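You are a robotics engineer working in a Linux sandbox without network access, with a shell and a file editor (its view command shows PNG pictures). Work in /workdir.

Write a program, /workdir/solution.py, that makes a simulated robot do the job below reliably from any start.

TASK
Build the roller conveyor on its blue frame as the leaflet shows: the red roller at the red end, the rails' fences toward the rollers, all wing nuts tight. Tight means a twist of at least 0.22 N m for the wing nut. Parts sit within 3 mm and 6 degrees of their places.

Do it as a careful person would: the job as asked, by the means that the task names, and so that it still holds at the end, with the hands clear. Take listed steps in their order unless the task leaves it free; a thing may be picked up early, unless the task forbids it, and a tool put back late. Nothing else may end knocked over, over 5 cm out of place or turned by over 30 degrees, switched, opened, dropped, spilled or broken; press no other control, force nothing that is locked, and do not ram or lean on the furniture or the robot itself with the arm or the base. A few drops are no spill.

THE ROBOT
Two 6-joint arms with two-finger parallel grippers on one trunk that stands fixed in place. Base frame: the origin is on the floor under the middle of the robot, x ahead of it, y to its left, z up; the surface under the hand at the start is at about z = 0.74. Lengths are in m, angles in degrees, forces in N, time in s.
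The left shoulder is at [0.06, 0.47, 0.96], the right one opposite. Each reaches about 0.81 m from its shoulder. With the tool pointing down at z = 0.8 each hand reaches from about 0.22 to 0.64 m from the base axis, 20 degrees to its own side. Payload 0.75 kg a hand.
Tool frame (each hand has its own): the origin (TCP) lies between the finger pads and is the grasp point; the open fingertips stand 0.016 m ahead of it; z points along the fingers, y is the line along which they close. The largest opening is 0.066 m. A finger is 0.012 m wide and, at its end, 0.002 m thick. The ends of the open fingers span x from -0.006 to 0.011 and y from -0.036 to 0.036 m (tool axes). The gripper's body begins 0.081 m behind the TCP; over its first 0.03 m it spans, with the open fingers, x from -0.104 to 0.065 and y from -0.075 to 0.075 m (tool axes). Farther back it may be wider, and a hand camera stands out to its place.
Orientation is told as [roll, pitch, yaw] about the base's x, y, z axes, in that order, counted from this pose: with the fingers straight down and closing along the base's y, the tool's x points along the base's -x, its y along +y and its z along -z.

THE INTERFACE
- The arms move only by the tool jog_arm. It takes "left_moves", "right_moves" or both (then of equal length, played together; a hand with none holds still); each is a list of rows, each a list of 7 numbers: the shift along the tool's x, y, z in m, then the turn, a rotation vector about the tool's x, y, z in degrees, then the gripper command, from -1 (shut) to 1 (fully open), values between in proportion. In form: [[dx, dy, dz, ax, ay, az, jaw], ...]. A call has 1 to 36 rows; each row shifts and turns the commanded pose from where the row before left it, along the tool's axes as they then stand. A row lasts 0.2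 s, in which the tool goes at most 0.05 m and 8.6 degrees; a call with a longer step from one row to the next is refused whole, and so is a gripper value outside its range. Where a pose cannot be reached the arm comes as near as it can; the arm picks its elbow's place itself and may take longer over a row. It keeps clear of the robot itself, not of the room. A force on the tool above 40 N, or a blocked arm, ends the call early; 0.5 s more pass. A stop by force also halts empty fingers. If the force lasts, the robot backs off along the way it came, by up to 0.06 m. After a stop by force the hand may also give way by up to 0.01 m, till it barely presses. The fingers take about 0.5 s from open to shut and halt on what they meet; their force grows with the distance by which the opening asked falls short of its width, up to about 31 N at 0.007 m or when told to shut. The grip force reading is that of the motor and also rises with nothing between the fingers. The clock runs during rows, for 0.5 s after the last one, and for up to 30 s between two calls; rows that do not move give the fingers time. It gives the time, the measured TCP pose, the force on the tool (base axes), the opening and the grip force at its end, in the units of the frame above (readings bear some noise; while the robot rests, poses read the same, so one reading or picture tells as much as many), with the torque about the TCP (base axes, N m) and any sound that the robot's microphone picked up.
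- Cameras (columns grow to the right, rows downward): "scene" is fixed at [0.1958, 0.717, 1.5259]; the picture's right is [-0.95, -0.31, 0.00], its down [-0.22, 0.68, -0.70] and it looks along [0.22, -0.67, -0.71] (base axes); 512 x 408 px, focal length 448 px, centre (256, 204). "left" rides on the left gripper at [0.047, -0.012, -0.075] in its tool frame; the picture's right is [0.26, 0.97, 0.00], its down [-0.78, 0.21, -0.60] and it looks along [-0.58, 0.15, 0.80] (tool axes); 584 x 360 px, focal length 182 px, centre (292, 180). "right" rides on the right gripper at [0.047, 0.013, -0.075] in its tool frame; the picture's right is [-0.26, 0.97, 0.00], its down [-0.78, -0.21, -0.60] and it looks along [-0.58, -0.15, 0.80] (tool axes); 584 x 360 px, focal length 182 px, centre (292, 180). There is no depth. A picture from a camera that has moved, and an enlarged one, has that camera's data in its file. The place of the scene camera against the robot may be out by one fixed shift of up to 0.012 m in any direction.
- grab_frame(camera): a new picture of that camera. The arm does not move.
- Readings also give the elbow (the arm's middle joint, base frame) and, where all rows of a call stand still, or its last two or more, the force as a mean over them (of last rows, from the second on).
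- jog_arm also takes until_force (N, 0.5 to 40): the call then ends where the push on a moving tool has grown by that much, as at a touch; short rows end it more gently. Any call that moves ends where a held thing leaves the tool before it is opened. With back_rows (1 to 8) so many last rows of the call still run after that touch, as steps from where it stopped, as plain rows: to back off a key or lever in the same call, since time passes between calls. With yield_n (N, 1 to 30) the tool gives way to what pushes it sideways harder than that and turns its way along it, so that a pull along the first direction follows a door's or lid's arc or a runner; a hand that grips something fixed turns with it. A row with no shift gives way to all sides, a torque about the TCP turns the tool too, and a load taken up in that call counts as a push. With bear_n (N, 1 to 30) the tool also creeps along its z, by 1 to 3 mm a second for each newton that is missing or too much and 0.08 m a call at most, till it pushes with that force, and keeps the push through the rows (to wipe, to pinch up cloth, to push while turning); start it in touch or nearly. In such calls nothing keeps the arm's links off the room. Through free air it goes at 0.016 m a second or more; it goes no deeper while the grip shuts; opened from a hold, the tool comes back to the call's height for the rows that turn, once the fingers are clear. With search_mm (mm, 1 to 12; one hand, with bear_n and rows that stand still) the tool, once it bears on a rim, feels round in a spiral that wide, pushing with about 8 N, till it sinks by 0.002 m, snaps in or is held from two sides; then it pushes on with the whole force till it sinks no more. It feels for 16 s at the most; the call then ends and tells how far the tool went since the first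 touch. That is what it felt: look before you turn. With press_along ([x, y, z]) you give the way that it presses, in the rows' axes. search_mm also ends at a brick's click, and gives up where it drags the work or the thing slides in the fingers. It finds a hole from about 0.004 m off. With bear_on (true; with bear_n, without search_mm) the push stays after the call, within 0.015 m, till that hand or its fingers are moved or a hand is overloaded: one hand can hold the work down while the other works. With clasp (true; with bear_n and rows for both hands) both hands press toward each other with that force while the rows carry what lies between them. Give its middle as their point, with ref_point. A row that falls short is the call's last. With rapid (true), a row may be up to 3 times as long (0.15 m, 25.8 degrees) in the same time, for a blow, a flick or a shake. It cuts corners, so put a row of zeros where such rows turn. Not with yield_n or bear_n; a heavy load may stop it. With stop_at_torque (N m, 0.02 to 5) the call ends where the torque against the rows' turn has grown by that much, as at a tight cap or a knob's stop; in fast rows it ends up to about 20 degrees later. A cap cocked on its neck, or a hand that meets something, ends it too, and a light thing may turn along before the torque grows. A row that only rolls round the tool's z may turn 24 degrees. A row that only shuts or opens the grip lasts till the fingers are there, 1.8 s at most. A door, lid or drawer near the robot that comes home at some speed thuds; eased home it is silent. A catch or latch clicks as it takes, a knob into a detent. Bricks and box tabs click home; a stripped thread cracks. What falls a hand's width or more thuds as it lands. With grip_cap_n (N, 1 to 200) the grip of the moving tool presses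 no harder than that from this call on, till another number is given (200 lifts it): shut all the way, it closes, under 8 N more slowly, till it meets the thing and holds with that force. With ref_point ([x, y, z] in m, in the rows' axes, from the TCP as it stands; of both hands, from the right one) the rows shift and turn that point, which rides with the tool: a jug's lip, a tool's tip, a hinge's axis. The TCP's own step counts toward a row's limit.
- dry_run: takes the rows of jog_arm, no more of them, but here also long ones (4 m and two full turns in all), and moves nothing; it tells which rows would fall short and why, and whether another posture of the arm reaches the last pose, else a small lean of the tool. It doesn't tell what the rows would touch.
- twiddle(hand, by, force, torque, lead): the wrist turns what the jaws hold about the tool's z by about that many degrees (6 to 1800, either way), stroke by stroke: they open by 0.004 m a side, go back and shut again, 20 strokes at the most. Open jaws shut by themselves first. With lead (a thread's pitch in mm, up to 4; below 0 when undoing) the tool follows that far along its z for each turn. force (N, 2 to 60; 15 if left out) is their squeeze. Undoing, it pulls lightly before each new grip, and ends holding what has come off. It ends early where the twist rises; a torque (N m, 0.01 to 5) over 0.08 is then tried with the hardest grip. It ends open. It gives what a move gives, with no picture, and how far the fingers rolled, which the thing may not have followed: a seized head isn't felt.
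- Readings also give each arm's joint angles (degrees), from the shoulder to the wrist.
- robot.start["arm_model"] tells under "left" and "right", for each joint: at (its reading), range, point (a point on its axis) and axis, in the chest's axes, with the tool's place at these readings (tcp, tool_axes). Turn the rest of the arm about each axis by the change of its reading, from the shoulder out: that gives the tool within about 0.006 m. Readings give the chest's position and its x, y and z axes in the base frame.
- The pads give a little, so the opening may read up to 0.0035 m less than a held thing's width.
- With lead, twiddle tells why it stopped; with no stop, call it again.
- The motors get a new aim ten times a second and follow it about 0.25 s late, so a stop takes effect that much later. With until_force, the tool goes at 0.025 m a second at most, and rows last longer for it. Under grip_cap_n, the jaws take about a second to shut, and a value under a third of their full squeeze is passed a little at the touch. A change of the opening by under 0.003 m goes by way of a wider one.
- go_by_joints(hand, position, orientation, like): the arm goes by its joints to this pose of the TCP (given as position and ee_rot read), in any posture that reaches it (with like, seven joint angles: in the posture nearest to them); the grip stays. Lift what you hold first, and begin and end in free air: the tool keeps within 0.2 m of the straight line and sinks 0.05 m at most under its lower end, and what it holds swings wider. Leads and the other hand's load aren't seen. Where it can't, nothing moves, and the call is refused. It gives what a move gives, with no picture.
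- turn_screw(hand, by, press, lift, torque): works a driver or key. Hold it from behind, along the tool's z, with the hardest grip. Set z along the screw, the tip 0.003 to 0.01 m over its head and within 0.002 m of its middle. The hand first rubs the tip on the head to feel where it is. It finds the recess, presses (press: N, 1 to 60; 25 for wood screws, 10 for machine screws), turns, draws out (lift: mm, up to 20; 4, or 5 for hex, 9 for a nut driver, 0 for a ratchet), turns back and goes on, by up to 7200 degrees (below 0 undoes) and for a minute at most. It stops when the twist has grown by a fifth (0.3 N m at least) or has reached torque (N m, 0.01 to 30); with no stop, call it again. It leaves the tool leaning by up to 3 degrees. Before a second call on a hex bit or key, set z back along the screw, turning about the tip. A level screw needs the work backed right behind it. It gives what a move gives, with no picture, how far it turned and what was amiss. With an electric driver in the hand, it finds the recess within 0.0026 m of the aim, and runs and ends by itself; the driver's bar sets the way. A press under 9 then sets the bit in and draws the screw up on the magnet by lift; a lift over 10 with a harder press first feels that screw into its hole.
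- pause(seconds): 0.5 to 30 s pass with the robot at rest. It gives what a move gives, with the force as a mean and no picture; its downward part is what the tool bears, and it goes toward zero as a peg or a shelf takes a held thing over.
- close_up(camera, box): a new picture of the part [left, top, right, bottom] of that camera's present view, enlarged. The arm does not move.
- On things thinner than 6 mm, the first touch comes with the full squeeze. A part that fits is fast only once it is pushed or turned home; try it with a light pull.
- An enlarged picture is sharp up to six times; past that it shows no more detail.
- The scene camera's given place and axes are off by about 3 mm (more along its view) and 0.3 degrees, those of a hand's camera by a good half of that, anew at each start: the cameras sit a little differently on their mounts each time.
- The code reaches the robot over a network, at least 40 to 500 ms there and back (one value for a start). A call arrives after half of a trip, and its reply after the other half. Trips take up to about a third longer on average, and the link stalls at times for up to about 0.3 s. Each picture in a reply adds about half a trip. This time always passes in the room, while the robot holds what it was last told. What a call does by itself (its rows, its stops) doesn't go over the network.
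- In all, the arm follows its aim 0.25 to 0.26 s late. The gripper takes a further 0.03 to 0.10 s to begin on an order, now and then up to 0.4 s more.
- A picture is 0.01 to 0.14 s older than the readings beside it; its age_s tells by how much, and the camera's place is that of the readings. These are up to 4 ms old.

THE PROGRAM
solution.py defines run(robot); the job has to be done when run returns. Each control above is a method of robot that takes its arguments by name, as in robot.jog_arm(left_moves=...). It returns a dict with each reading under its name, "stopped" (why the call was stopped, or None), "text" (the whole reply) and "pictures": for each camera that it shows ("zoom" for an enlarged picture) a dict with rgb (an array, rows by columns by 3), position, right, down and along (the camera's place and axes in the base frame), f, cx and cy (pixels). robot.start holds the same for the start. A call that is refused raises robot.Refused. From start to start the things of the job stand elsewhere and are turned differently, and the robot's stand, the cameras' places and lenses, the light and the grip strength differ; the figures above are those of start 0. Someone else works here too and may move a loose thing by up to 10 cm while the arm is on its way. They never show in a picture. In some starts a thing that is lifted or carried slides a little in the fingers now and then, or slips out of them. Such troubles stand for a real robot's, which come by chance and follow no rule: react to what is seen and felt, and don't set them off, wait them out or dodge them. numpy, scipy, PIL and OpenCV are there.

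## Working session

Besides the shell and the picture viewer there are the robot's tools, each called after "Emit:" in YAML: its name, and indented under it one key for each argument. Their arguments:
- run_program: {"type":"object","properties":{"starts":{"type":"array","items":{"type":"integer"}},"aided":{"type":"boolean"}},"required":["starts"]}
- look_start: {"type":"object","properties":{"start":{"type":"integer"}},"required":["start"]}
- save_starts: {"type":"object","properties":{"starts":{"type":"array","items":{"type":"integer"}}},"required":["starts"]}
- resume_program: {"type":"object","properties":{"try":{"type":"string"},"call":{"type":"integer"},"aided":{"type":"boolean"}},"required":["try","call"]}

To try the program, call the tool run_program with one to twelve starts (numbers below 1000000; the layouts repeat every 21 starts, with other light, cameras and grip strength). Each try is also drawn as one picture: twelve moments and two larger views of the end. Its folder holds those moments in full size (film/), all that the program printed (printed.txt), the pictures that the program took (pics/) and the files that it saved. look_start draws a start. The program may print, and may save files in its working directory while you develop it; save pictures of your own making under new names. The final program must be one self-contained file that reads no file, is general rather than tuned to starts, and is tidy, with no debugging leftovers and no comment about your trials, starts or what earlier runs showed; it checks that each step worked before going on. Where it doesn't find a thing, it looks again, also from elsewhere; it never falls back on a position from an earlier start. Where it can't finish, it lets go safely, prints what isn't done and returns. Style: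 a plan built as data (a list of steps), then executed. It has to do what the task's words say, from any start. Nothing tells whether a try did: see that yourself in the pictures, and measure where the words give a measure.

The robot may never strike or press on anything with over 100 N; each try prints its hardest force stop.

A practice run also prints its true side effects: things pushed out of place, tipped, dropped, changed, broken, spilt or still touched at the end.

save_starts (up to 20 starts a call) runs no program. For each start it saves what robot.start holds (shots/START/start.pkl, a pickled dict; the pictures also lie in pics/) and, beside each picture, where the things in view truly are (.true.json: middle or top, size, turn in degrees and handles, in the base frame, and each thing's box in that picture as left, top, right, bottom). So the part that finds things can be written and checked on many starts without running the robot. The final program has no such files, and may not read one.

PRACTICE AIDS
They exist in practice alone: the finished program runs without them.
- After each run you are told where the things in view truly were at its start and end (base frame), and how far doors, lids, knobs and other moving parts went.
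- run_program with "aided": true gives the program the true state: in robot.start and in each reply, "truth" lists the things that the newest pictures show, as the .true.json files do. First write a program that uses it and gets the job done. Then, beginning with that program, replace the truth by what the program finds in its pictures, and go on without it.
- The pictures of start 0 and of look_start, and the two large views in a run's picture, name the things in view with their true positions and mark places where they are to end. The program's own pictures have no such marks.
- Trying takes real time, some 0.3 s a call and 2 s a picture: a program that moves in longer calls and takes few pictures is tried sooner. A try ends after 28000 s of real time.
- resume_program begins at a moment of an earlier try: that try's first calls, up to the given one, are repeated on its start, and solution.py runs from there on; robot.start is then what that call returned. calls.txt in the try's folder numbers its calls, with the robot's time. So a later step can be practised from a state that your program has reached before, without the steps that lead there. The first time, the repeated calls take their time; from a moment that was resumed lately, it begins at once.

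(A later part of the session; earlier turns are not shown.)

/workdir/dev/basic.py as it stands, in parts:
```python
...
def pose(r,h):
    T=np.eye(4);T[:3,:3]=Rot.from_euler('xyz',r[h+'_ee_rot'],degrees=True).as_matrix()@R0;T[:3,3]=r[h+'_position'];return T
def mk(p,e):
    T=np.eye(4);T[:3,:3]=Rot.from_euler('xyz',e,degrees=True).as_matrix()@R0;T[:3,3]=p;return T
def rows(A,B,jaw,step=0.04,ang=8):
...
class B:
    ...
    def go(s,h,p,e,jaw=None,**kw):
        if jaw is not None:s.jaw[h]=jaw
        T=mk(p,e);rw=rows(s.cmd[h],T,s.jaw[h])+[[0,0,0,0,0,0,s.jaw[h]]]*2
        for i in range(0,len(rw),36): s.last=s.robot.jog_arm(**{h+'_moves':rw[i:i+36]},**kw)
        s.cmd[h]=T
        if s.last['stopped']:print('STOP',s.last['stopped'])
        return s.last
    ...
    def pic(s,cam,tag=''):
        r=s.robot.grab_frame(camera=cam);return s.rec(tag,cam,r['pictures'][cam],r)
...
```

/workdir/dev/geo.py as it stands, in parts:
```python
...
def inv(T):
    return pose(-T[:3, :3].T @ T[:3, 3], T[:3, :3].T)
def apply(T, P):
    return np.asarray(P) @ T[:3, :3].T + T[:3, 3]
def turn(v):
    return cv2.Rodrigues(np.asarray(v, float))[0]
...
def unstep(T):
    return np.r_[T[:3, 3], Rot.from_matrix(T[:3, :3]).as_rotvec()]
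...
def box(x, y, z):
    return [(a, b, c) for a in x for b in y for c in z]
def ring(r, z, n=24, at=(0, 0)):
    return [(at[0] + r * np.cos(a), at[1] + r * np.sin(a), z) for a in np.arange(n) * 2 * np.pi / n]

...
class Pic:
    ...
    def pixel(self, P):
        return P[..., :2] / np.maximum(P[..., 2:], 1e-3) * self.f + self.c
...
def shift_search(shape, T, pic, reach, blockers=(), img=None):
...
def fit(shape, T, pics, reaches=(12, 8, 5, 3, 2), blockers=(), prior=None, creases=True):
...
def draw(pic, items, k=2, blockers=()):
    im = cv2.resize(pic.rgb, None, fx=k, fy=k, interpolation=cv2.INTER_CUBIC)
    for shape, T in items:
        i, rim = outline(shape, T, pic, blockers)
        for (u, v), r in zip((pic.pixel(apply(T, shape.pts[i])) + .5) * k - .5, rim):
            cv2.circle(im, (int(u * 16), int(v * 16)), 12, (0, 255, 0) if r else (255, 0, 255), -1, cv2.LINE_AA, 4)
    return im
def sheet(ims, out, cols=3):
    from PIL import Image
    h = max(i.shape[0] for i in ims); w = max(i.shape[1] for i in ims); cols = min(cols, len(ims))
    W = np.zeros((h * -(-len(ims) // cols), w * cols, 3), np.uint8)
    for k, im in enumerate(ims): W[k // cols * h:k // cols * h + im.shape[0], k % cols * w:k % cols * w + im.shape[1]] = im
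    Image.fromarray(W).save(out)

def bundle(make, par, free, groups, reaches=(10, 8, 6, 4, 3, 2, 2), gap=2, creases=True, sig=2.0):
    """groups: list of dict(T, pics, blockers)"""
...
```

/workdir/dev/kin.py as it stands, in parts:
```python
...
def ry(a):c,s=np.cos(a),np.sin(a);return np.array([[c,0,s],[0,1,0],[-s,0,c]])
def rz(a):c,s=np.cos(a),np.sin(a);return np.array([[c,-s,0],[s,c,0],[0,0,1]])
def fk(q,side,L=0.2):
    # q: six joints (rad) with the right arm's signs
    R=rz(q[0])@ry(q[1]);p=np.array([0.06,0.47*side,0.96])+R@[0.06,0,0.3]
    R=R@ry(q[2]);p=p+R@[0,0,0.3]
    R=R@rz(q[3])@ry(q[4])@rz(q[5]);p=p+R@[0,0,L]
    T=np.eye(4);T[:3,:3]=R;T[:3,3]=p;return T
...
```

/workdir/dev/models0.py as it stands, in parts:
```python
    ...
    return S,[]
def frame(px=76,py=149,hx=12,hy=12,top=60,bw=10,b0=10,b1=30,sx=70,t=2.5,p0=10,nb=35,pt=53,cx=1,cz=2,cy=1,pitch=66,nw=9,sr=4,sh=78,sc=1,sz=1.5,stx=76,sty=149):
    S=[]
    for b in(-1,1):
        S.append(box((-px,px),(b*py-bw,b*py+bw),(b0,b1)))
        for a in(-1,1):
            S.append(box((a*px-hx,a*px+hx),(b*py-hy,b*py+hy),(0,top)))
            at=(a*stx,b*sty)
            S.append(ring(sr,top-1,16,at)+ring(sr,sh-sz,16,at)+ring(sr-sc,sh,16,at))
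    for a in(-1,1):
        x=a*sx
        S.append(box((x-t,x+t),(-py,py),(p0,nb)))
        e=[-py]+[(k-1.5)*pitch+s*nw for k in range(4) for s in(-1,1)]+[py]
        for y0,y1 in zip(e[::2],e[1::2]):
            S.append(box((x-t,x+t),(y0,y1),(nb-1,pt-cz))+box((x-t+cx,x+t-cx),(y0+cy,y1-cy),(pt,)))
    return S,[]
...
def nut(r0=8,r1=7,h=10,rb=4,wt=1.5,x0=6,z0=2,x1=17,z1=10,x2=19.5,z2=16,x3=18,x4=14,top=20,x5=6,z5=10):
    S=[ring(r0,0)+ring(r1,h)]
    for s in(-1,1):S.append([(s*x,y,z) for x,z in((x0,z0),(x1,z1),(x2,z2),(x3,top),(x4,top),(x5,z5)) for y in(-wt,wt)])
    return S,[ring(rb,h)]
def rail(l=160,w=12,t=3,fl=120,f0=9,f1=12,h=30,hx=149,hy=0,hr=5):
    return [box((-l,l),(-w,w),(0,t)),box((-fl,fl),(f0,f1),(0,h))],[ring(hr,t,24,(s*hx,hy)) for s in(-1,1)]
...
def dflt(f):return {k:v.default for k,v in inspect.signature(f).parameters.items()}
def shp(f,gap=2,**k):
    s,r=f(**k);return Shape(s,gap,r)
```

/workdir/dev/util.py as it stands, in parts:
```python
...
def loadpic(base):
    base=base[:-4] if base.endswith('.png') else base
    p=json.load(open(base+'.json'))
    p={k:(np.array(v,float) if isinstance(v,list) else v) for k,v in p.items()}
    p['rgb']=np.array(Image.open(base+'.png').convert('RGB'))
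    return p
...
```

View /tmp/a.png

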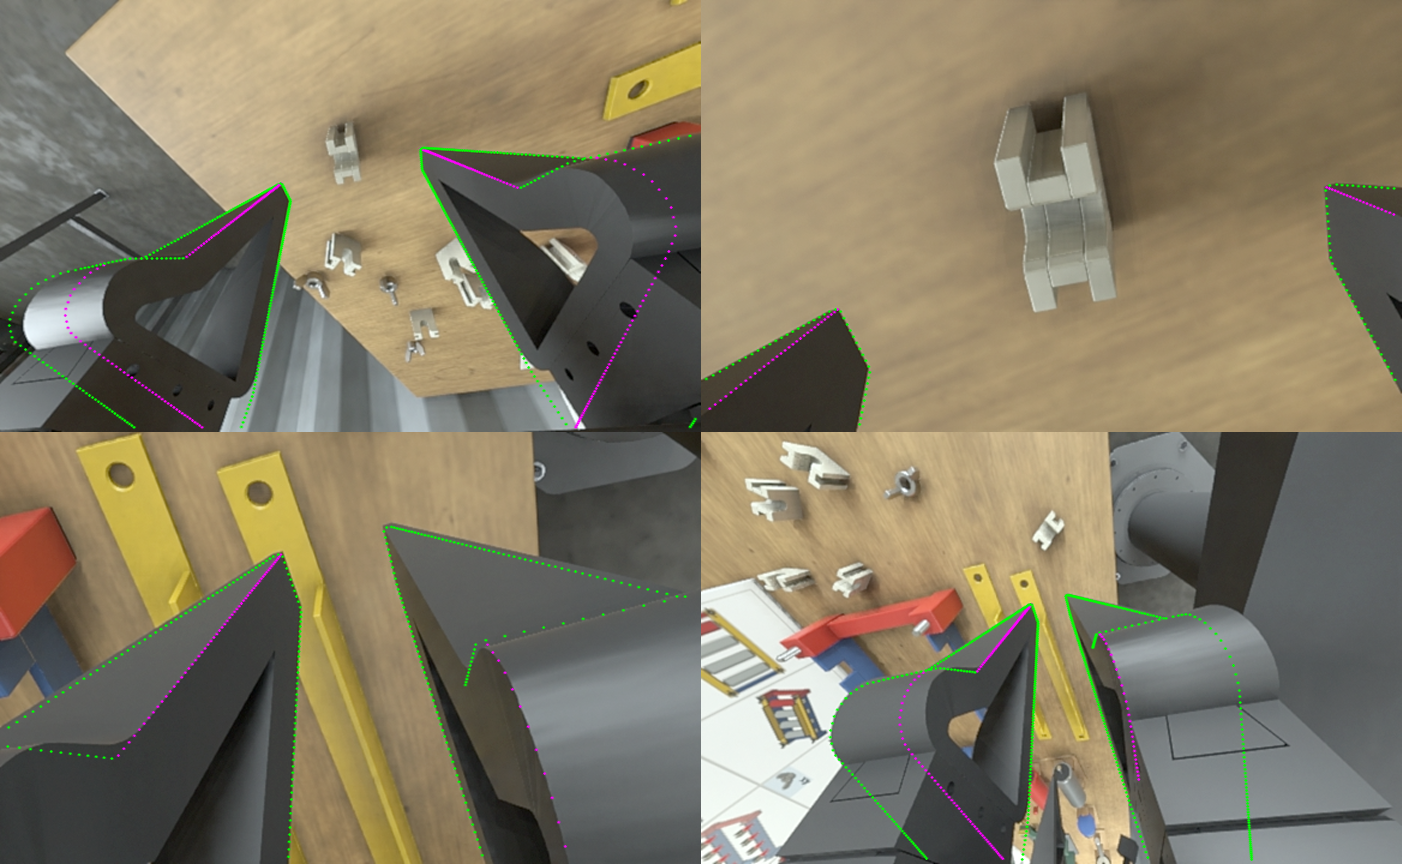

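```bash
cd /workdir/dev; sed -i 's/^def fingers.*/def fingers(o=66,zt=16.6,k=.1,y0=0.07,t0=1.1,t1=21.1,xa0=8.63,xa1=19.7,xb0=-1.74,xb1=-27.3,xc=23,zc=-53.4,rb=7.9,tb=19,dy=0,ro=0):/' models0.py; cat > m_frame.py <<'EOF'
from models0 import *
import basic,pickle,util
log=pickle.load(open('/workdir/runs/005_start0/log.pkl','rb'))
W=pose([.513,.08,.74],turn([0,0,.008]))
par=dflt(frame);F=shp(frame,3);G=[]
def chroma(pic):
    I=pic.img+8;return np.dstack([np.clip((I[...,2]-I[...,0])/I.sum(2),0.02,.12),np.clip((I[...,0]-I[...,1])/I.sum(2),.2,.3)])*1000
e=log[4];pic=Pic(e['pic']);T,d=shift_search(F,inv(pic.T)@W,pic,30,img=chroma(pic));T,q,H=fit(F,T,[pic],prior=np.diag(1/np.array([.005]*3+[.005]*3)**2));print(d,q)
G.append(dict(T=T,pics=[Pic(log[k]['pic']) for k in(1,2,3)]+[Pic(util.loadpic(f'/workdir/runs/003_start0/pics/00{k}_zoom')) for k in(7,8)],sd=[.001]*3+[.001]*3))
for ks in((5,6,7),(8,9,10),(11,12,13),(14,15),(16,17),(18,19)):
    e=log[ks[0]];pics=[Pic(log[k]['pic']) for k in ks];pic=pics[0]
    bl=[(shp(fingers,5),inv(pic.T)@basic.pose(e['read'],'right')@pose([-.0021,.0002,.0031]),.001)]
    T,d=shift_search(F,inv(pic.T)@W,pic,30,bl,chroma(pic));T,q,H=fit(F,T,pics[:1],blockers=bl,creases=False);print(d,q)
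    G.append(dict(T=T,pics=pics,blockers=bl,read=e['read']))
bundle(frame,par,[k for k in par if k not in('sty','py')],G,reaches=(20,14,10,8,6,4),creases=False,gap=1.5)
bundle(frame,par,[k for k in par if k not in('sty',)],G,reaches=(4,3,2,2),creases=False,gap=1)
pickle.dump((par,G),open('p_frame.pkl','wb'))
F=shp(frame,1,**par)
for g in G: print(unstep(g['pics'][0].T@g['T'])*([1e3]*3+[57.3]*3))
sheet([draw(G[a]['pics'][b],[(F,G[a]['T'])],1.3,G[a].get('blockers',())) for a,b in((0,3),(3,1),(4,1),(5,1))],'/tmp/a.png',2)
EOF
time python3 m_frame.py
```

```text
[ 3 -3] 0.4108416547788873
[-6 -1] 0.6838006230529595
[-9 -1] 0.5371428571428571
[-18   2] 0.655367231638418
[-8 -1] 0.6480331262939959
[ -3 -14] 0.6871859296482412
[ -4 -13] 0.5281207133058985
n 13926 med 0.19 {'px': 76.31, 'py': 149.0, 'hx': 11.72, 'hy': 11.38, 'top': 58.35, 'bw': 9.99, 'b0': 6.03, 'b1': 25.82, 'sx': 70.36, 't': 2.53, 'p0': 10.78, 'nb': 34.42, 'pt': 58.69, 'cx': 0.71, 'cz': 1.98, 'cy': 0.85, 'pitch': 70.54, 'nw': 9.44, 'sr': 2.72, 'sh': 74.42, 'sc': 2.62, 'sz': 4.94, 'stx': 74.85, 'sty': 149.0}
n 20376 med 0.17 {'px': 76.29, 'py': 148.93, 'hx': 11.74, 'hy': 11.41, 'top': 58.43, 'bw': 9.96, 'b0': 6.13, 'b1': 25.99, 'sx': 70.37, 't': 2.52, 'p0': 10.85, 'nb': 34.51, 'pt': 58.72, 'cx': 0.68, 'cz': 2.13, 'cy': 0.69, 'pitch': 70.49, 'nw': 9.47, 'sr': 2.72, 'sh': 74.4, 'sc': 2.59, 'sz': 4.87, 'stx': 74.86, 'sty': 149.0}
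[510.0316  74.267  740.5018  -0.121   -0.4141   0.0892]
[510.651   71.0815 737.8048   1.3689   1.0536  -1.8746]
[514.148   68.7274 739.1544   1.3867   0.8927  -2.4706]
[515.7413  66.0095 739.0881   1.8782   1.1356  -2.6694]
[513.2179  71.0152 739.4865   1.3007   0.9895  -2.2502]
[511.241   72.4752 739.902    1.6663   0.8602  -2.165 ]
[511.0366  74.1448 739.8384   1.6143   0.8401  -1.8488]
real	0m8.116s
user	0m14.173s
sys	0m0.528s
```

View /tmp/a.png

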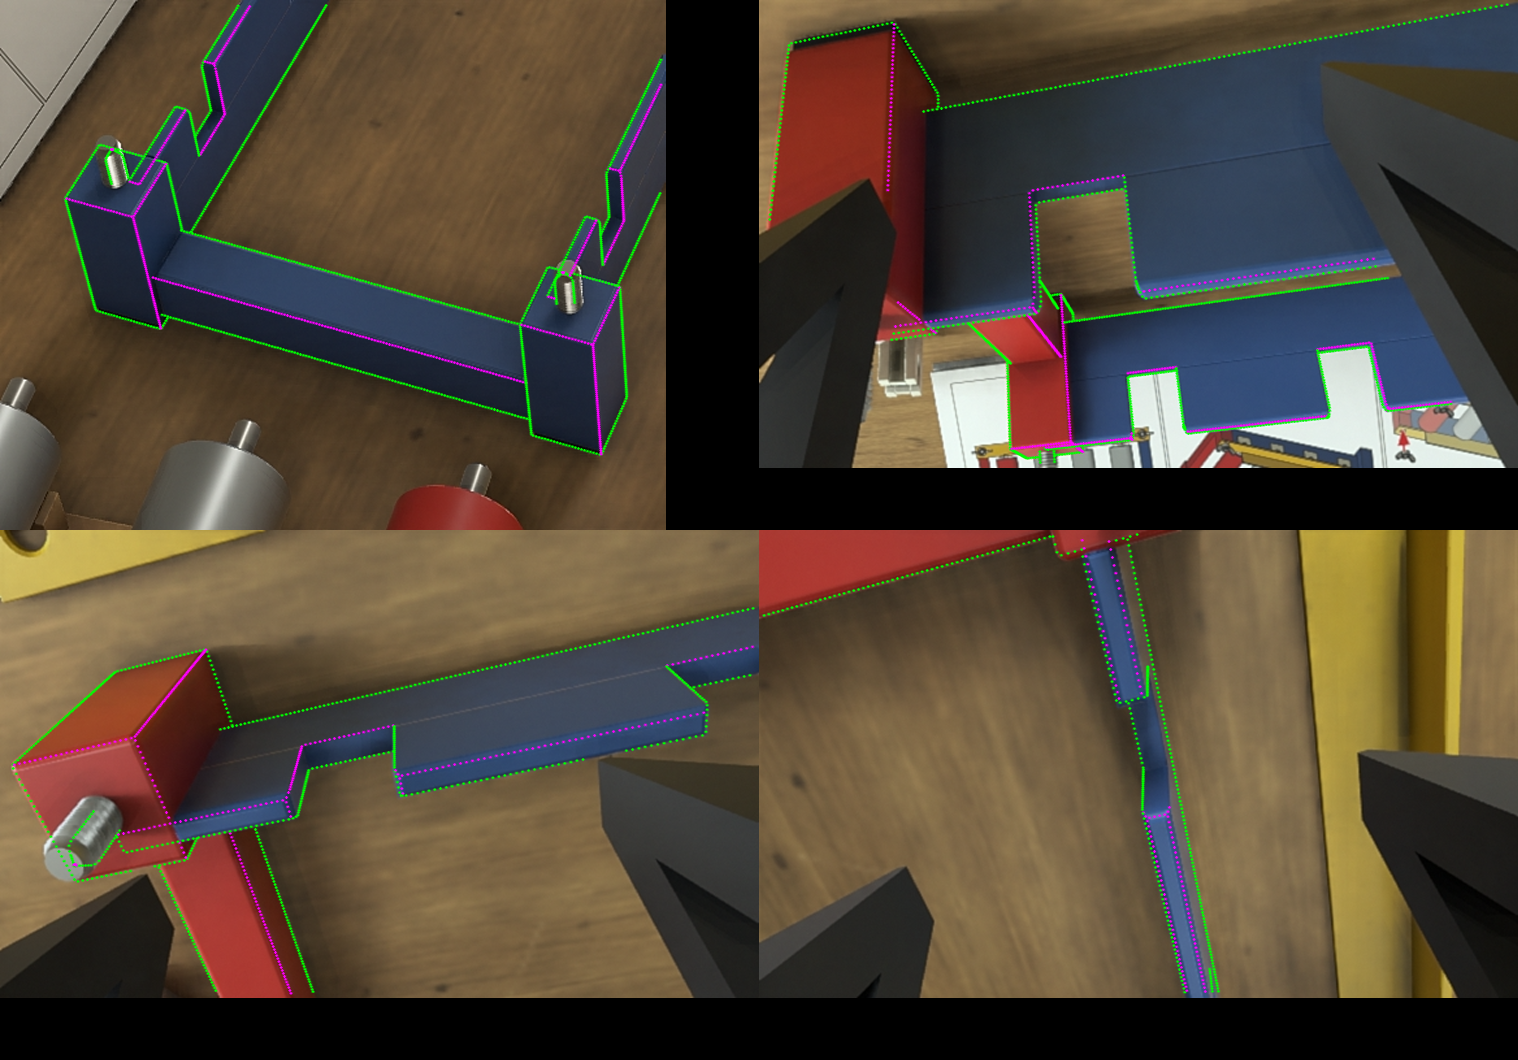

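```bash
cd /workdir/dev; export OMP_NUM_THREADS=1 OPENBLAS_NUM_THREADS=1; python3 - <<'EOF'
s=open('models0.py').read()
s=s.replace("S.append(box((a*px-hx,a*px+hx),(b*py-hy,b*py+hy),(0,top)))","S.append(box((a*px-hx,a*px+hx),(b*py-hy+bv,b*py+hy-bv),(0,top-bv))+box((a*px-hx+bv,a*px+hx-bv),(b*py-hy,b*py+hy),(0,top-bv))+box((a*px-hx+bv,a*px+hx-bv),(b*py-hy+bv,b*py+hy-bv),(top,)))").replace("stx=76,sty=149)","stx=76,sty=149,bv=.7)")
open('models0.py','w').write(s)
EOF
cat > m_frame2.py <<'EOF'
from models0 import *
import basic,pickle,util
par,G=pickle.load(open('p_frame.pkl','rb'))
for k in par:par[k]*=.993
for g in G:g['T'][:3,3]*=.993
par.update(pitch=70,sr=4,sh=76,sc=.7,sz=1,stx=76,sty=148,top=59.5,bv=.7,hx=12,hy=12)
bundle(frame,par,[k for k in par if k not in('pitch','sr','sz')],G,reaches=(6,4,3,2,2),creases=False,gap=1,sig=.3)
pickle.dump((par,G),open('p_frame2.pkl','wb'))
F=shp(frame,1,**par)
ims=[draw(G[a]['pics'][b],[(F,G[a]['T'])],2,G[a].get('blockers',()))[y:y+420,x:x+440] for a,b,x,y in((0,3,0,160),(4,1,0,150),(1,2,0,230))]
log=pickle.load(open('/workdir/runs/006_start0/log.pkl','rb'))
for f,ks,W,fixed in((bush,range(1,12,2),pose([.351,-.254,.74],turn([0,0,np.radians(166)])),('w',)),(nut,range(13,22,2),pose([.417,-.184,.74],turn([0,0,np.radians(-162)])),('top',))):
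    par=dflt(f);S=shp(f,1);GG=[]
    for k in ks:
        e=log[k];pic=Pic(e['pic'])
        W1=W.copy();W1[:3,:3]=turn(np.radians([1.4,.9,-2.2]))@W[:3,:3]
        T,d=shift_search(S,inv(pic.T)@W1,pic,80);T,q,H=fit(S,T,[pic],prior=np.diag(1/np.array([.005]*3+[.02]*3)**2));print(d,round(q,2),end=';')
        GG.append(dict(T=T,pics=[pic],sd=[.003]*3+[.005]*3))
    bundle(f,par,[k for k in par if k not in fixed],GG,reaches=(8,6,4,3,2,2),gap=.5,sig=.3)
    S=shp(f,.7,**par)
    for g in GG: print(unstep(g['pics'][0].T@g['T']@pose(R=W[:3,:3].T))*([1e3]*3+[57.3]*3))
    for g in GG[-3:]:
        u,v=(g['pics'][0].pixel(apply(g['T'],[0,0,.013]))*2).astype(int)
        ims.append(draw(g['pics'][0],[(S,g['T'])],2)[max(0,v-210):v+210,u-220:u+220][::-1,::-1])
sheet(ims,'/tmp/a.png',3)
EOF
time python3 m_frame2.py
```

```text
n 20303 med 0.17 {'px': 75.78, 'py': 147.89, 'hx': 11.76, 'hy': 11.46, 'top': 57.81, 'bw': 9.89, 'b0': 5.73, 'b1': 25.47, 'sx': 69.88, 't': 2.5, 'p0': 10.45, 'nb': 33.93, 'pt': 57.96, 'cx': 0.67, 'cz': 2.08, 'cy': 0.67, 'pitch': 70.0, 'nw': 9.39, 'sr': 4.0, 'sh': 75.45, 'sc': 0.5, 'sz': 1.0, 'stx': 75.89, 'sty': 147.98, 'bv': 0.36}
[ 10 -11] 0.72;[12 -6] 0.65;[-12 -13] 0.83;[16 -4] 0.76;[10  6] 0.84;[-12  14] 0.78;n 4388 med 0.19 {'w': 13.0, 't': 7.07, 'g': 3.09, 'h': 27.2, 'cw': 9.01, 'c0': 4.01, 'r': 4.45, 'zc': 17.78, 'ch': 1.08, 'cv': 1.91}
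[ 351.0166 -251.9802  737.2143    1.438     0.4305   -3.3969]
[ 351.4929 -251.0195  736.9209    0.9838   -0.4015   -3.2079]
[ 349.9732 -255.3496  737.121     1.8939    0.6246   -3.2192]
[ 350.9704 -250.8544  736.7024    0.9088    0.5711   -3.5536]
[ 350.6898 -250.6302  737.1888    0.8645    0.3259   -3.4859]
[ 354.4851 -252.1364  739.7014    0.3737    0.8006   -3.5786]
[13 -5] 0.48;[15 -6] 0.44;[16  2] 0.38;[4 9] 0.37;[-16  11] 0.38;n 1842 med 0.47 {'r0': 7.51, 'r1': 7.61, 'h': 11.16, 'rb': 3.99, 'wt': 1.5, 'x0': 7.28, 'z0': 0.51, 'x1': 15.26, 'z1': 9.53, 'x2': 18.6, 'z2': 14.24, 'x3': 17.47, 'x4': 12.5, 'top': 20.0, 'x5': 5.74, 'z5': 10.19}
[ 414.9876 -182.0792  742.7586    0.5201    1.1985   -4.3565]
[ 415.4861 -181.019   742.2779    1.6628    1.0385   -3.6021]
[ 414.9615 -182.5509  741.6081    1.4748    1.2934   -3.2732]
[ 415.6373 -183.4145  741.6019    1.3236    1.1901   -3.0677]
[ 420.2306 -183.428   742.212     1.8511    0.6885   -3.8178]
real	0m8.311s
user	0m7.892s
sys	0m0.317s
```

View /tmp/a.png

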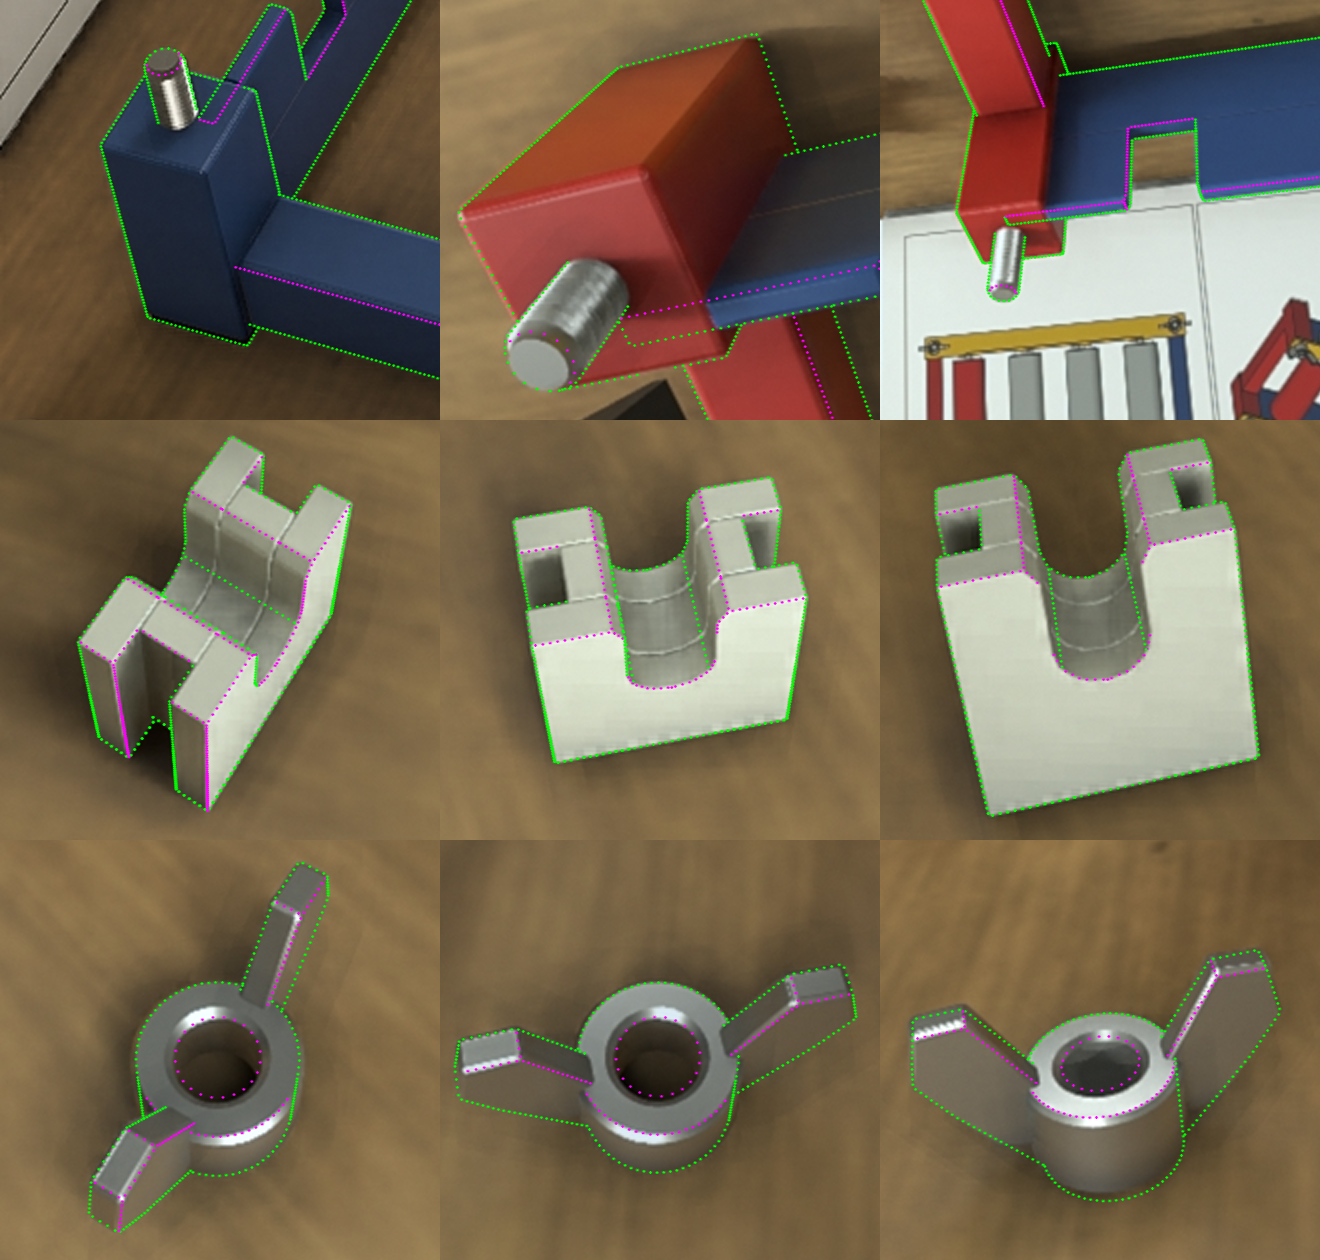

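```bash
cd /workdir/dev; export OMP_NUM_THREADS=1 OPENBLAS_NUM_THREADS=1; python3 - <<'EOF'
s=open('models0.py').read()
old=s[s.index("def nut"):s.index("def rail")]
s=s.replace(old,'''def nut(r0=8,h=10,c=.8,rb=4.2,zb=9.2,wt=1.55,x0=6.5,z0=1,x2=19.5,z2=14,x3=18.3,x4=13,top=20,x5=6.5,z5=10):
    S=[ring(r0-c,0)+ring(r0,c)+ring(r0,h-c)+ring(r0-c,h)]
    for s in(-1,1):S.append([(s*x,y,z) for x,z in((x0,z0),(x2,z2),(x3,top),(x4,top),(x5,z5)) for y in(-wt,wt)])
    return S,[ring(rb,zb)]
''')
s=s.replace("def frame(px=76,py=149,hx=12,hy=12,top=60,bw=10,b0=10,b1=30,sx=70,t=2.5,p0=10,nb=35,pt=53,cx=1,cz=2,cy=1,pitch=66,nw=9,sr=4,sh=78,sc=1,sz=1.5,stx=76,sty=149,bv=.7)","def frame(px=75.8,py=147.9,hx=11.8,hy=11.5,top=58,bw=9.9,b0=5.7,b1=25.5,sx=69.9,t=2.5,p0=10.5,nb=34,pt=58,cx=.7,cz=2,cy=.7,pitch=70,nw=9.4,sr=4,sh=75.5,sc=.5,sz=1,stx=76,sty=148,bv=.36)")
open('models0.py','w').write(s)
EOF
cat > m_rest.py <<'EOF'
from models0 import *
import basic,pickle,util
log=pickle.load(open('/workdir/runs/006_start0/log.pkl','rb'));log5=pickle.load(open('/workdir/runs/005_start0/log.pkl','rb'))
ims=[]
for f,ks,W,fixed in((nut,range(13,22,2),pose([.417,-.184,.74],turn([0,0,np.radians(-162)])),('top','r0','x0','x5','c')),):
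    par=dflt(f);S=shp(f,1);GG=[]
    for k in ks:
        e=log[k];pic=Pic(e['pic'])
        W1=W.copy();W1[:3,:3]=turn(np.radians([1.2,.6,-3.2]))@W[:3,:3]
        T,d=shift_search(S,inv(pic.T)@W1,pic,80);T,q,H=fit(S,T,[pic],prior=np.diag(1/np.array([.005]*3+[.02]*3)**2));print(d,round(q,2),end=';')
        GG.append(dict(T=T,pics=[pic],sd=[.003]*3+[.002]*3))
    bundle(f,par,[k for k in par if k not in fixed],GG,reaches=(6,4,3,2,2),gap=.5,sig=.3)
    S=shp(f,.7,**par)
    for g in GG: print(unstep(g['pics'][0].T@g['T']@pose(R=W[:3,:3].T))*([1e3]*3+[57.3]*3))
    for g in GG[-1:]:ims.append(draw(g['pics'][0],[(S,g['T'])],2)[150:550,250:850])
par=dflt(rail);S=shp(rail,2);GG=[]
for W in(pose([.391,.053,.74],turn([0,0,np.radians(-90)])),pose([.333,.07,.74],turn([0,0,np.radians(-86)]))):
  for es in([log5[k] for k in(4,1,2,3)],[log5[5],log5[6]],[log5[8]],[log5[11]],[log5[14]],[log5[16],log5[17]],[log[22],log[23]],[log[28],log[29]]):
    pics=[Pic(e['pic']) for e in es];pic=pics[0];e=es[0]
    bl=[] if e['cam']=='scene' else [(shp(fingers,5,o=e['read']['right_opening']*1e3),inv(pic.T)@basic.pose(e['read'],'right')@pose([-.0021,.0002,.0031]),.002)]
    C=pic.T.copy()
    if bl:C[:3,:3]=turn(np.radians([-1.3,-.9,2.3]))@C[:3,:3]
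    I=pic.img+8;ch=np.clip((I[...,1]-I[...,2])/I.sum(2),.17,.27)*1000
    best=[]
    for fl in(0,np.pi):
        T,d=shift_search(S,inv(C)@W@pose(R=turn([0,0,fl])),pic,12,bl,ch);T,q,H=fit(S,T,pics[:1],blockers=bl,prior=np.diag(1/np.array([.004]*3+[.008]*3)**2),creases=False,reaches=(8,5,3,2));best.append((q,fl,T))
    print([round(b[0],2) for b in best],end=' ')
    GG.append(dict(T=best[0][2],T2=best[1][2],pics=pics,blockers=bl,sd=[.003]*3+[.002]*3,q=[b[0] for b in best]))
if sum(g['q'][1]-g['q'][0] for g in GG)>0:
    print('flipped')
    for g in GG:g['T']=g['T2']
par.update(hx=148)
bundle(rail,par,[k for k in par if k not in('hx',)],GG,reaches=(12,8,6,4,3,2,2),gap=1,sig=.5)
S=shp(rail,1,**par)
for a,b in((0,3),(6,1),(7,1)):ims.append(draw(GG[a]['pics'][b],[(S,GG[a]['T']),(S,GG[a+8]['T'])],1,GG[a]['blockers']))
par=dflt(roller);S=shp(roller,1);GG=[];pic=Pic(util.loadpic('/workdir/runs/003_start0/pics/010_zoom'))
for c in([0.365, 0.336, 0.775],[0.58, 0.359, 0.775],[0.509, 0.351, 0.775],[0.437, 0.343, 0.775]):
    T,d=shift_search(S,inv(pic.T)@pose(c,turn([0,0,.105])),pic,15);T,q,H=fit(S,T,[pic],prior=np.diag(1/np.array([.003]*3+[.005]*3)**2));GG.append(dict(T=T,pics=[pic],sd=[.0003]*3+[.002]*3))
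bundle(roller,par,['l','ra','la'],GG,reaches=(6,4,3,2,2),gap=1,sig=.5)
S=shp(roller,1,**par);ims.append(draw(pic,[(S,g['T']) for g in GG],1))
sheet(ims,'/tmp/a.png',3)
p=log5[0]['pic']
print('table edge',util.hit(p,355,143,.74),util.hit(p,293,400,.74))
EOF
time python3 m_rest.py
```

```text
[10 -1] 0.6;[13 -4] 0.74;[12  5] 0.65;[6 8] 0.58;[-18  12] 0.45;n 1600 med 0.55 {'r0': 8.0, 'h': 11.13, 'c': 0.8, 'rb': 4.2, 'zb': 9.2, 'wt': 1.54, 'x0': 6.5, 'z0': -0.88, 'x2': 19.17, 'z2': 13.08, 'x3': 18.06, 'x4': 12.98, 'top': 20.0, 'x5': 6.5, 'z5': 10.72}
[ 417.2992 -181.6494  737.962     1.1841    0.311    -4.2776]
[ 416.6591 -180.9402  737.6089    2.5522    0.1065   -3.4634]
[ 416.1089 -181.4742  738.2641    1.1818    1.1044   -3.2729]
[ 415.5274 -181.0773  737.4913    2.5267    1.5044   -3.1078]
[ 420.2525 -181.9695  741.4757    1.7722   -0.194    -4.554 ]
[np.float64(0.24), np.float64(0.16)] [np.float64(0.64), np.float64(0.84)] [np.float64(0.72), np.float64(0.96)] [np.float64(0.71), np.float64(0.93)] [np.float64(0.73), np.float64(0.86)] [np.float64(0.7), np.float64(0.93)] [np.float64(0.73), np.float64(0.82)] [np.float64(0.84), np.float64(0.83)] [np.float64(0.2), np.float64(0.17)] [np.float64(0.82), np.float64(0.94)] [np.float64(0.77), np.float64(1.0)] [np.float64(0.48), np.float64(0.94)] Traceback (most recent call last):
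  File "/workdir/dev/m_rest.py", line 26, in <module>
    T,d=shift_search(S,inv(C)@W@pose(R=turn([0,0,fl])),pic,12,bl,ch);T,q,H=fit(S,T,pics[:1],blockers=bl,prior=np.diag(1/np.array([.004]*3+[.008]*3)**2),creases=False,reaches=(8,5,3,2));best.append((q,fl,T))
        ~~~~~~~~~~~~^^^^^^^^^^^^^^^^^^^^^^^^^^^^^^^^^^^^^^^^^^^^^^^^
  File "/workdir/dev/geo.py", line 135, in shift_search
    d = np.array(np.unravel_index(S.argmax(), S.shape))[::-1] - reach
                                  ^^^^^^^^
AttributeError: 'int' object has no attribute 'argmax'

real	0m2.009s
user	0m1.853s
sys	0m0.119s
```

View /tmp/a.png

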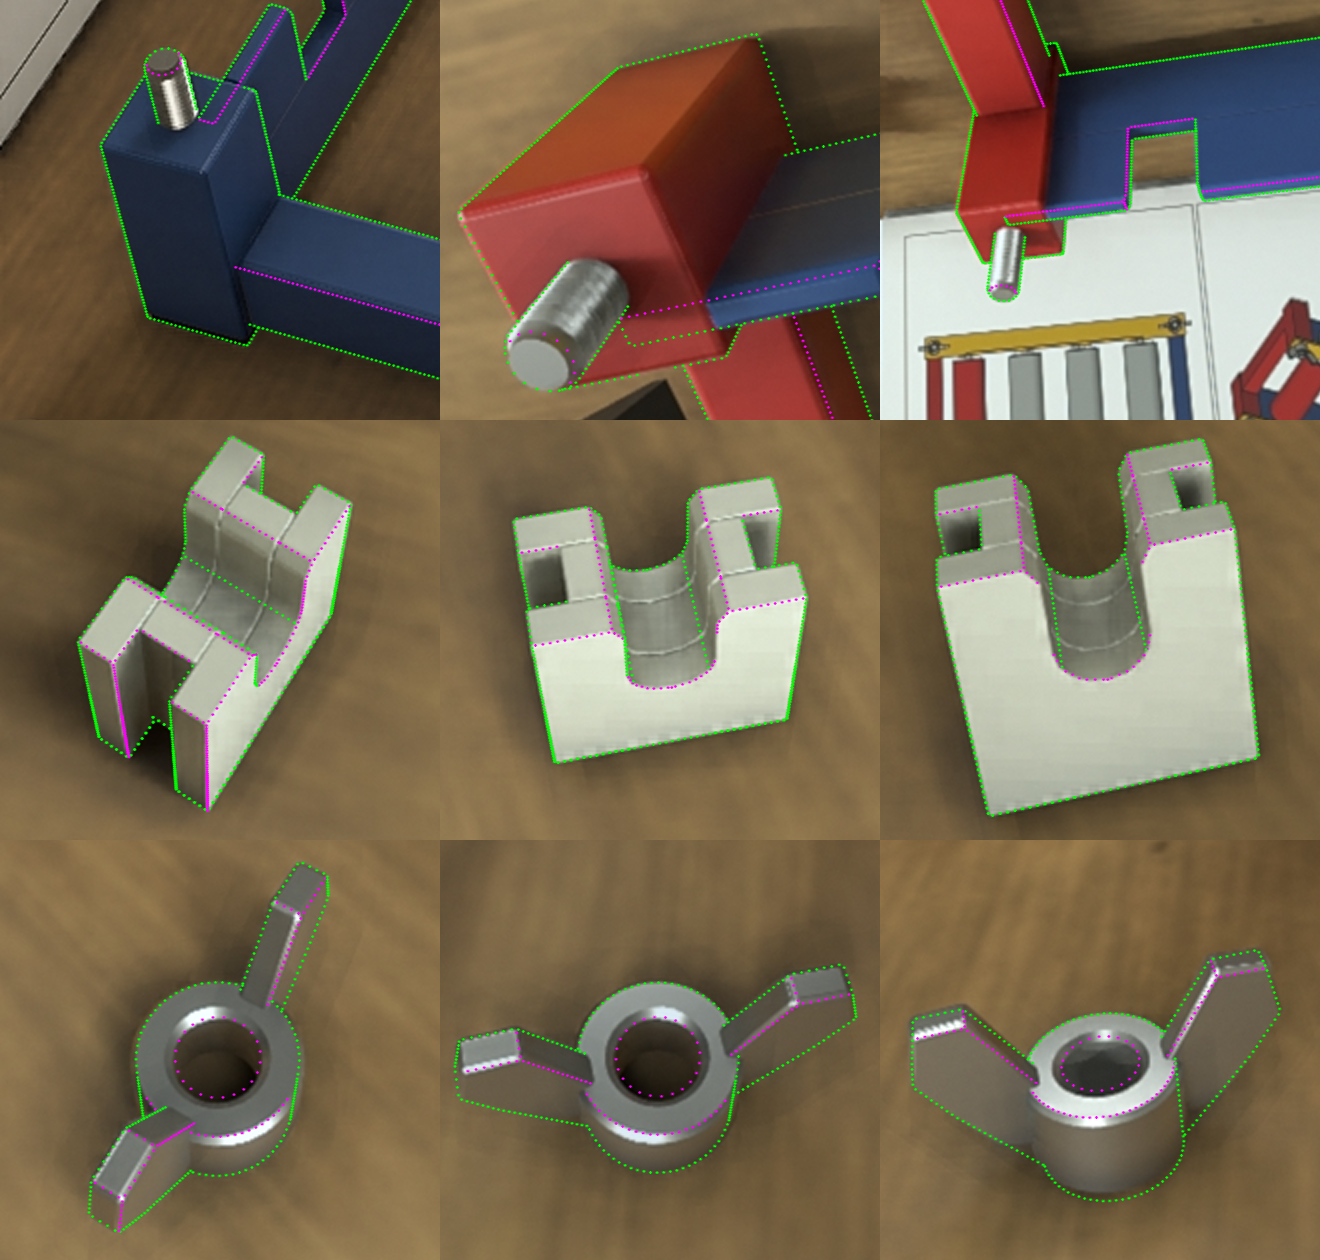

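```bash
cd /workdir/dev; export OMP_NUM_THREADS=1 OPENBLAS_NUM_THREADS=1; sed -i 's/^    best=\[\]/    best=[]\n    if len(outline(S,inv(C)@W,pic,bl)[0])<60:GG.append(GG[-1].copy());continue/; s/^    print(\[round(b.*//' m_rest.py; python3 m_rest.py | tail -5
```

```text
[ 420.2525 -181.9695  741.4757    1.7722   -0.194    -4.554 ]
flipped
n 12731 med 0.14 {'l': 160.24, 'w': 12.14, 't': -0.03, 'fl': 115.88, 'f0': 9.05, 'f1': 11.87, 'h': 26.88, 'hx': 148.0, 'hy': 0.22, 'hr': 4.87}
n 1885 med 0.2 {'r': 20.0, 'l': 58.88, 'ra': 4.01, 'la': 78.3}
table edge [ 0.2478 -0.3391  0.74  ] [0.2299 0.4104 0.74  ]
```

View /tmp/a.png

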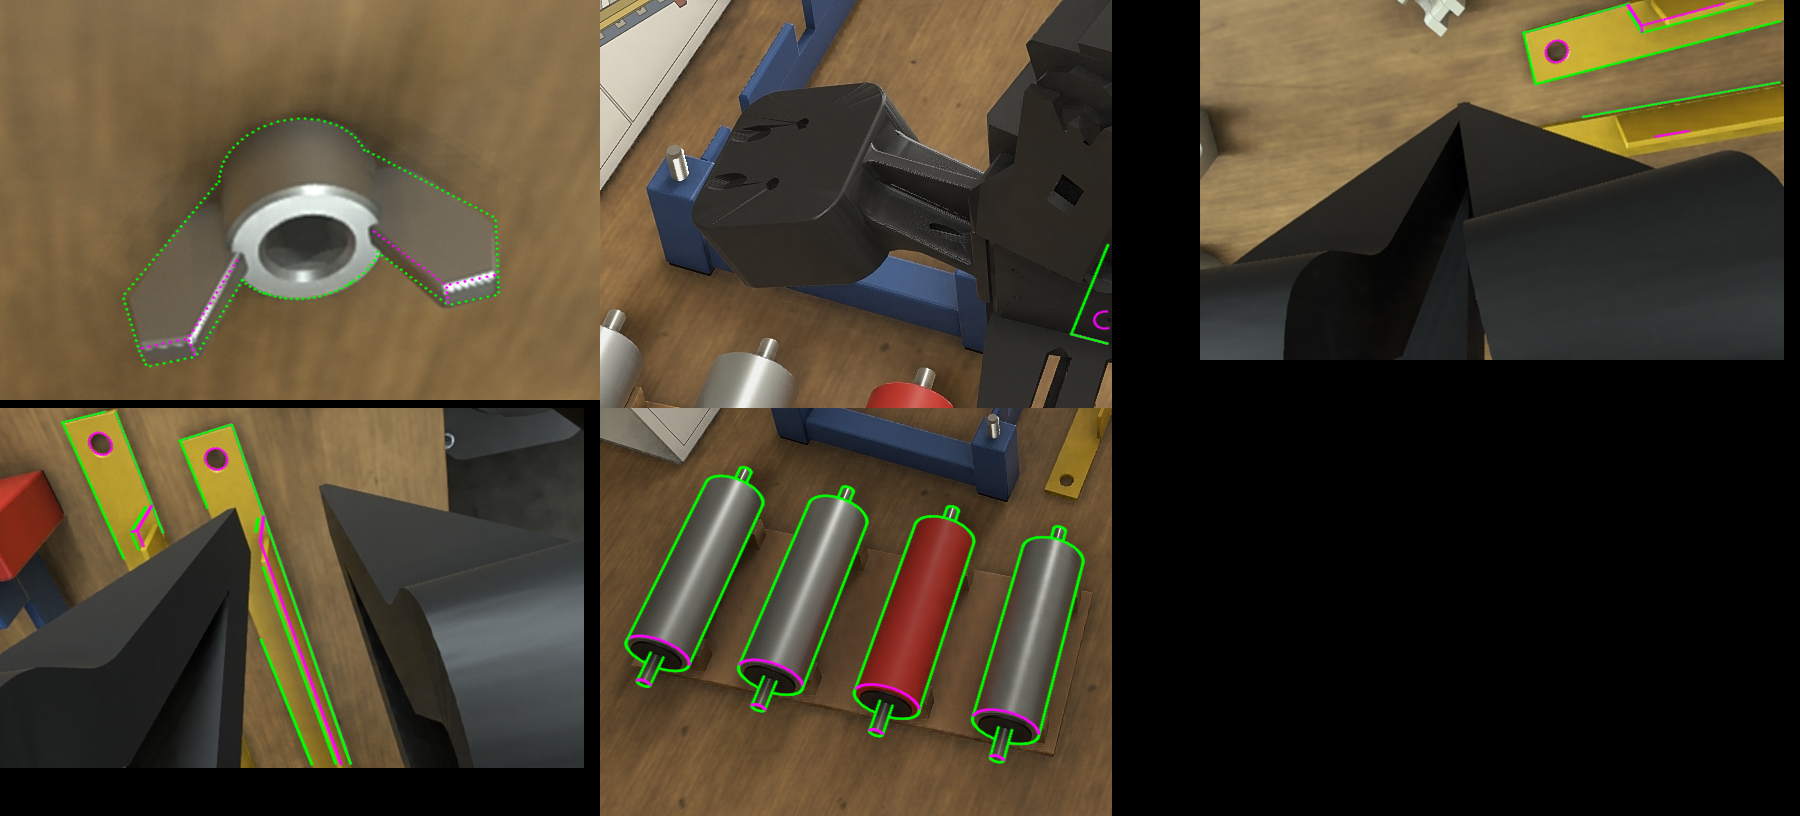

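```bash
cd /workdir/dev; export OMP_NUM_THREADS=1 OPENBLAS_NUM_THREADS=1; sed -i "s/par.update(hx=148)/par.update(hx=148,fl=111)/; s/not in('hx',)/not in('hx','t','h')/; s/reaches=(12,8,6,4,3,2,2),gap=1,sig=.5/reaches=(6,4,3,2,2),gap=1,sig=.5/" m_rest.py; python3 m_rest.py | tail -3 | head -1
cat >> kin.py <<'EOF'
def ik(T,side,L=0.2):
    d=T[:3,3]-L*T[:3,2]-[0.06,0.47*side,0.96]
    r=np.hypot(d[0],d[1]);D=np.linalg.norm(d);L1=np.hypot(.06,.3);L2=.3
    a=np.arctan2(r,d[2]);q1=np.arctan2(d[1],d[0])
    q2=a-np.arccos((L1**2+D**2-L2**2)/(2*L1*D))-np.arctan2(.06,.3);ps=a+np.arccos((L2**2+D**2-L1**2)/(2*L2*D))
    R=(rz(q1)@ry(ps)).T@T[:3,:3]
    return np.array([q1,q2,ps-q2,np.arctan2(R[1,2],R[0,2]),np.arccos(R[2,2]),np.arctan2(R[2,1],-R[2,0])])
EOF
cd ..
cat > solution.py <<'EOF'
import sys;sys.path.insert(0,'/workdir/dev')
from basic import *
from kin import fk,ik
def run(robot):
    t0=time.time()
    s=int(os.getcwd().split('start')[-1])%21
    fx,fy,_=pickle.load(open('/workdir/dev/frames0.pkl','rb'))[s]
    b=B(robot);rng=np.random.default_rng(1)
    h,sd,o=('right',-1,'left') if s!=0 else('left',1,'right')
    b.go(o,[0.25,-0.45*sd,1.0],[0,0,0])
    b.go(h,[fx-.09,fy+.12*sd,0.95],[0,0,-90*sd])
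    b.go(h,[fx-.09,fy+.12*sd,0.875],[0,0,-90*sd])
    q0=ik(b.cmd[h],sd);L=[]
    def goq(qs,tag,pic=True):
        rw=[]
        for q in qs:
            T=fk(q,sd);rw+=rows(b.cmd[h],T,1);b.cmd[h]=T
        b.last=robot.jog_arm(**{h+'_moves':rw})
        L.append(dict(tag=tag,qs=qs,read=b.last,pic=b.robot.grab_frame(camera=h)['pictures'][h] if pic else None))
    sg=np.array([1,-1,1,1,1,1])
    st=list(np.arange(0,1.3,.25))+list(np.arange(1,-1.3,-.25))+list(np.arange(-1,1.3,.25))+list(np.arange(1,-.1,-.25))
    for a in st:goq([q0+np.radians(a)*sg],'stair')
    for k in range(6):goq([q0],'hold',False)
    q=ik(pose(b.last,h),sd)
    for k in range(8):goq([q],'centre',k%2)
    for k in range(60):
        q=ik(pose(b.last,h),sd)
        d=np.radians(rng.uniform(0.1,1.0,6))*np.sign(q0-q+rng.normal(0,.006,6))
        goq([q+d],'step',k<30)
    for k in range(24):
        while 1:
            T=mk([fx+rng.uniform(-.25,-.03),fy+sd*rng.uniform(0.0,.3),rng.uniform(.87,.98)],[rng.uniform(-20,20),rng.uniform(-25,15),-sd*rng.uniform(0,110)])
            q=ik(T,sd)
            if np.isfinite(q).all() and q[1]<1.1 and .4<q[4]<2 and abs(q[5])<2.8:break
        goq([q,q],'pose')
    pickle.dump((h,sd,L,robot.start),open('id.pkl','wb'))
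    print(t0,time.time())
EOF
```

```text
n 13179 med 0.16 {'l': 160.18, 'w': 11.98, 't': 3.0, 'fl': 106.4, 'f0': 9.13, 'f1': 11.95, 'h': 30.0, 'hx': 148.0, 'hy': 0.21, 'hr': 4.85}
```

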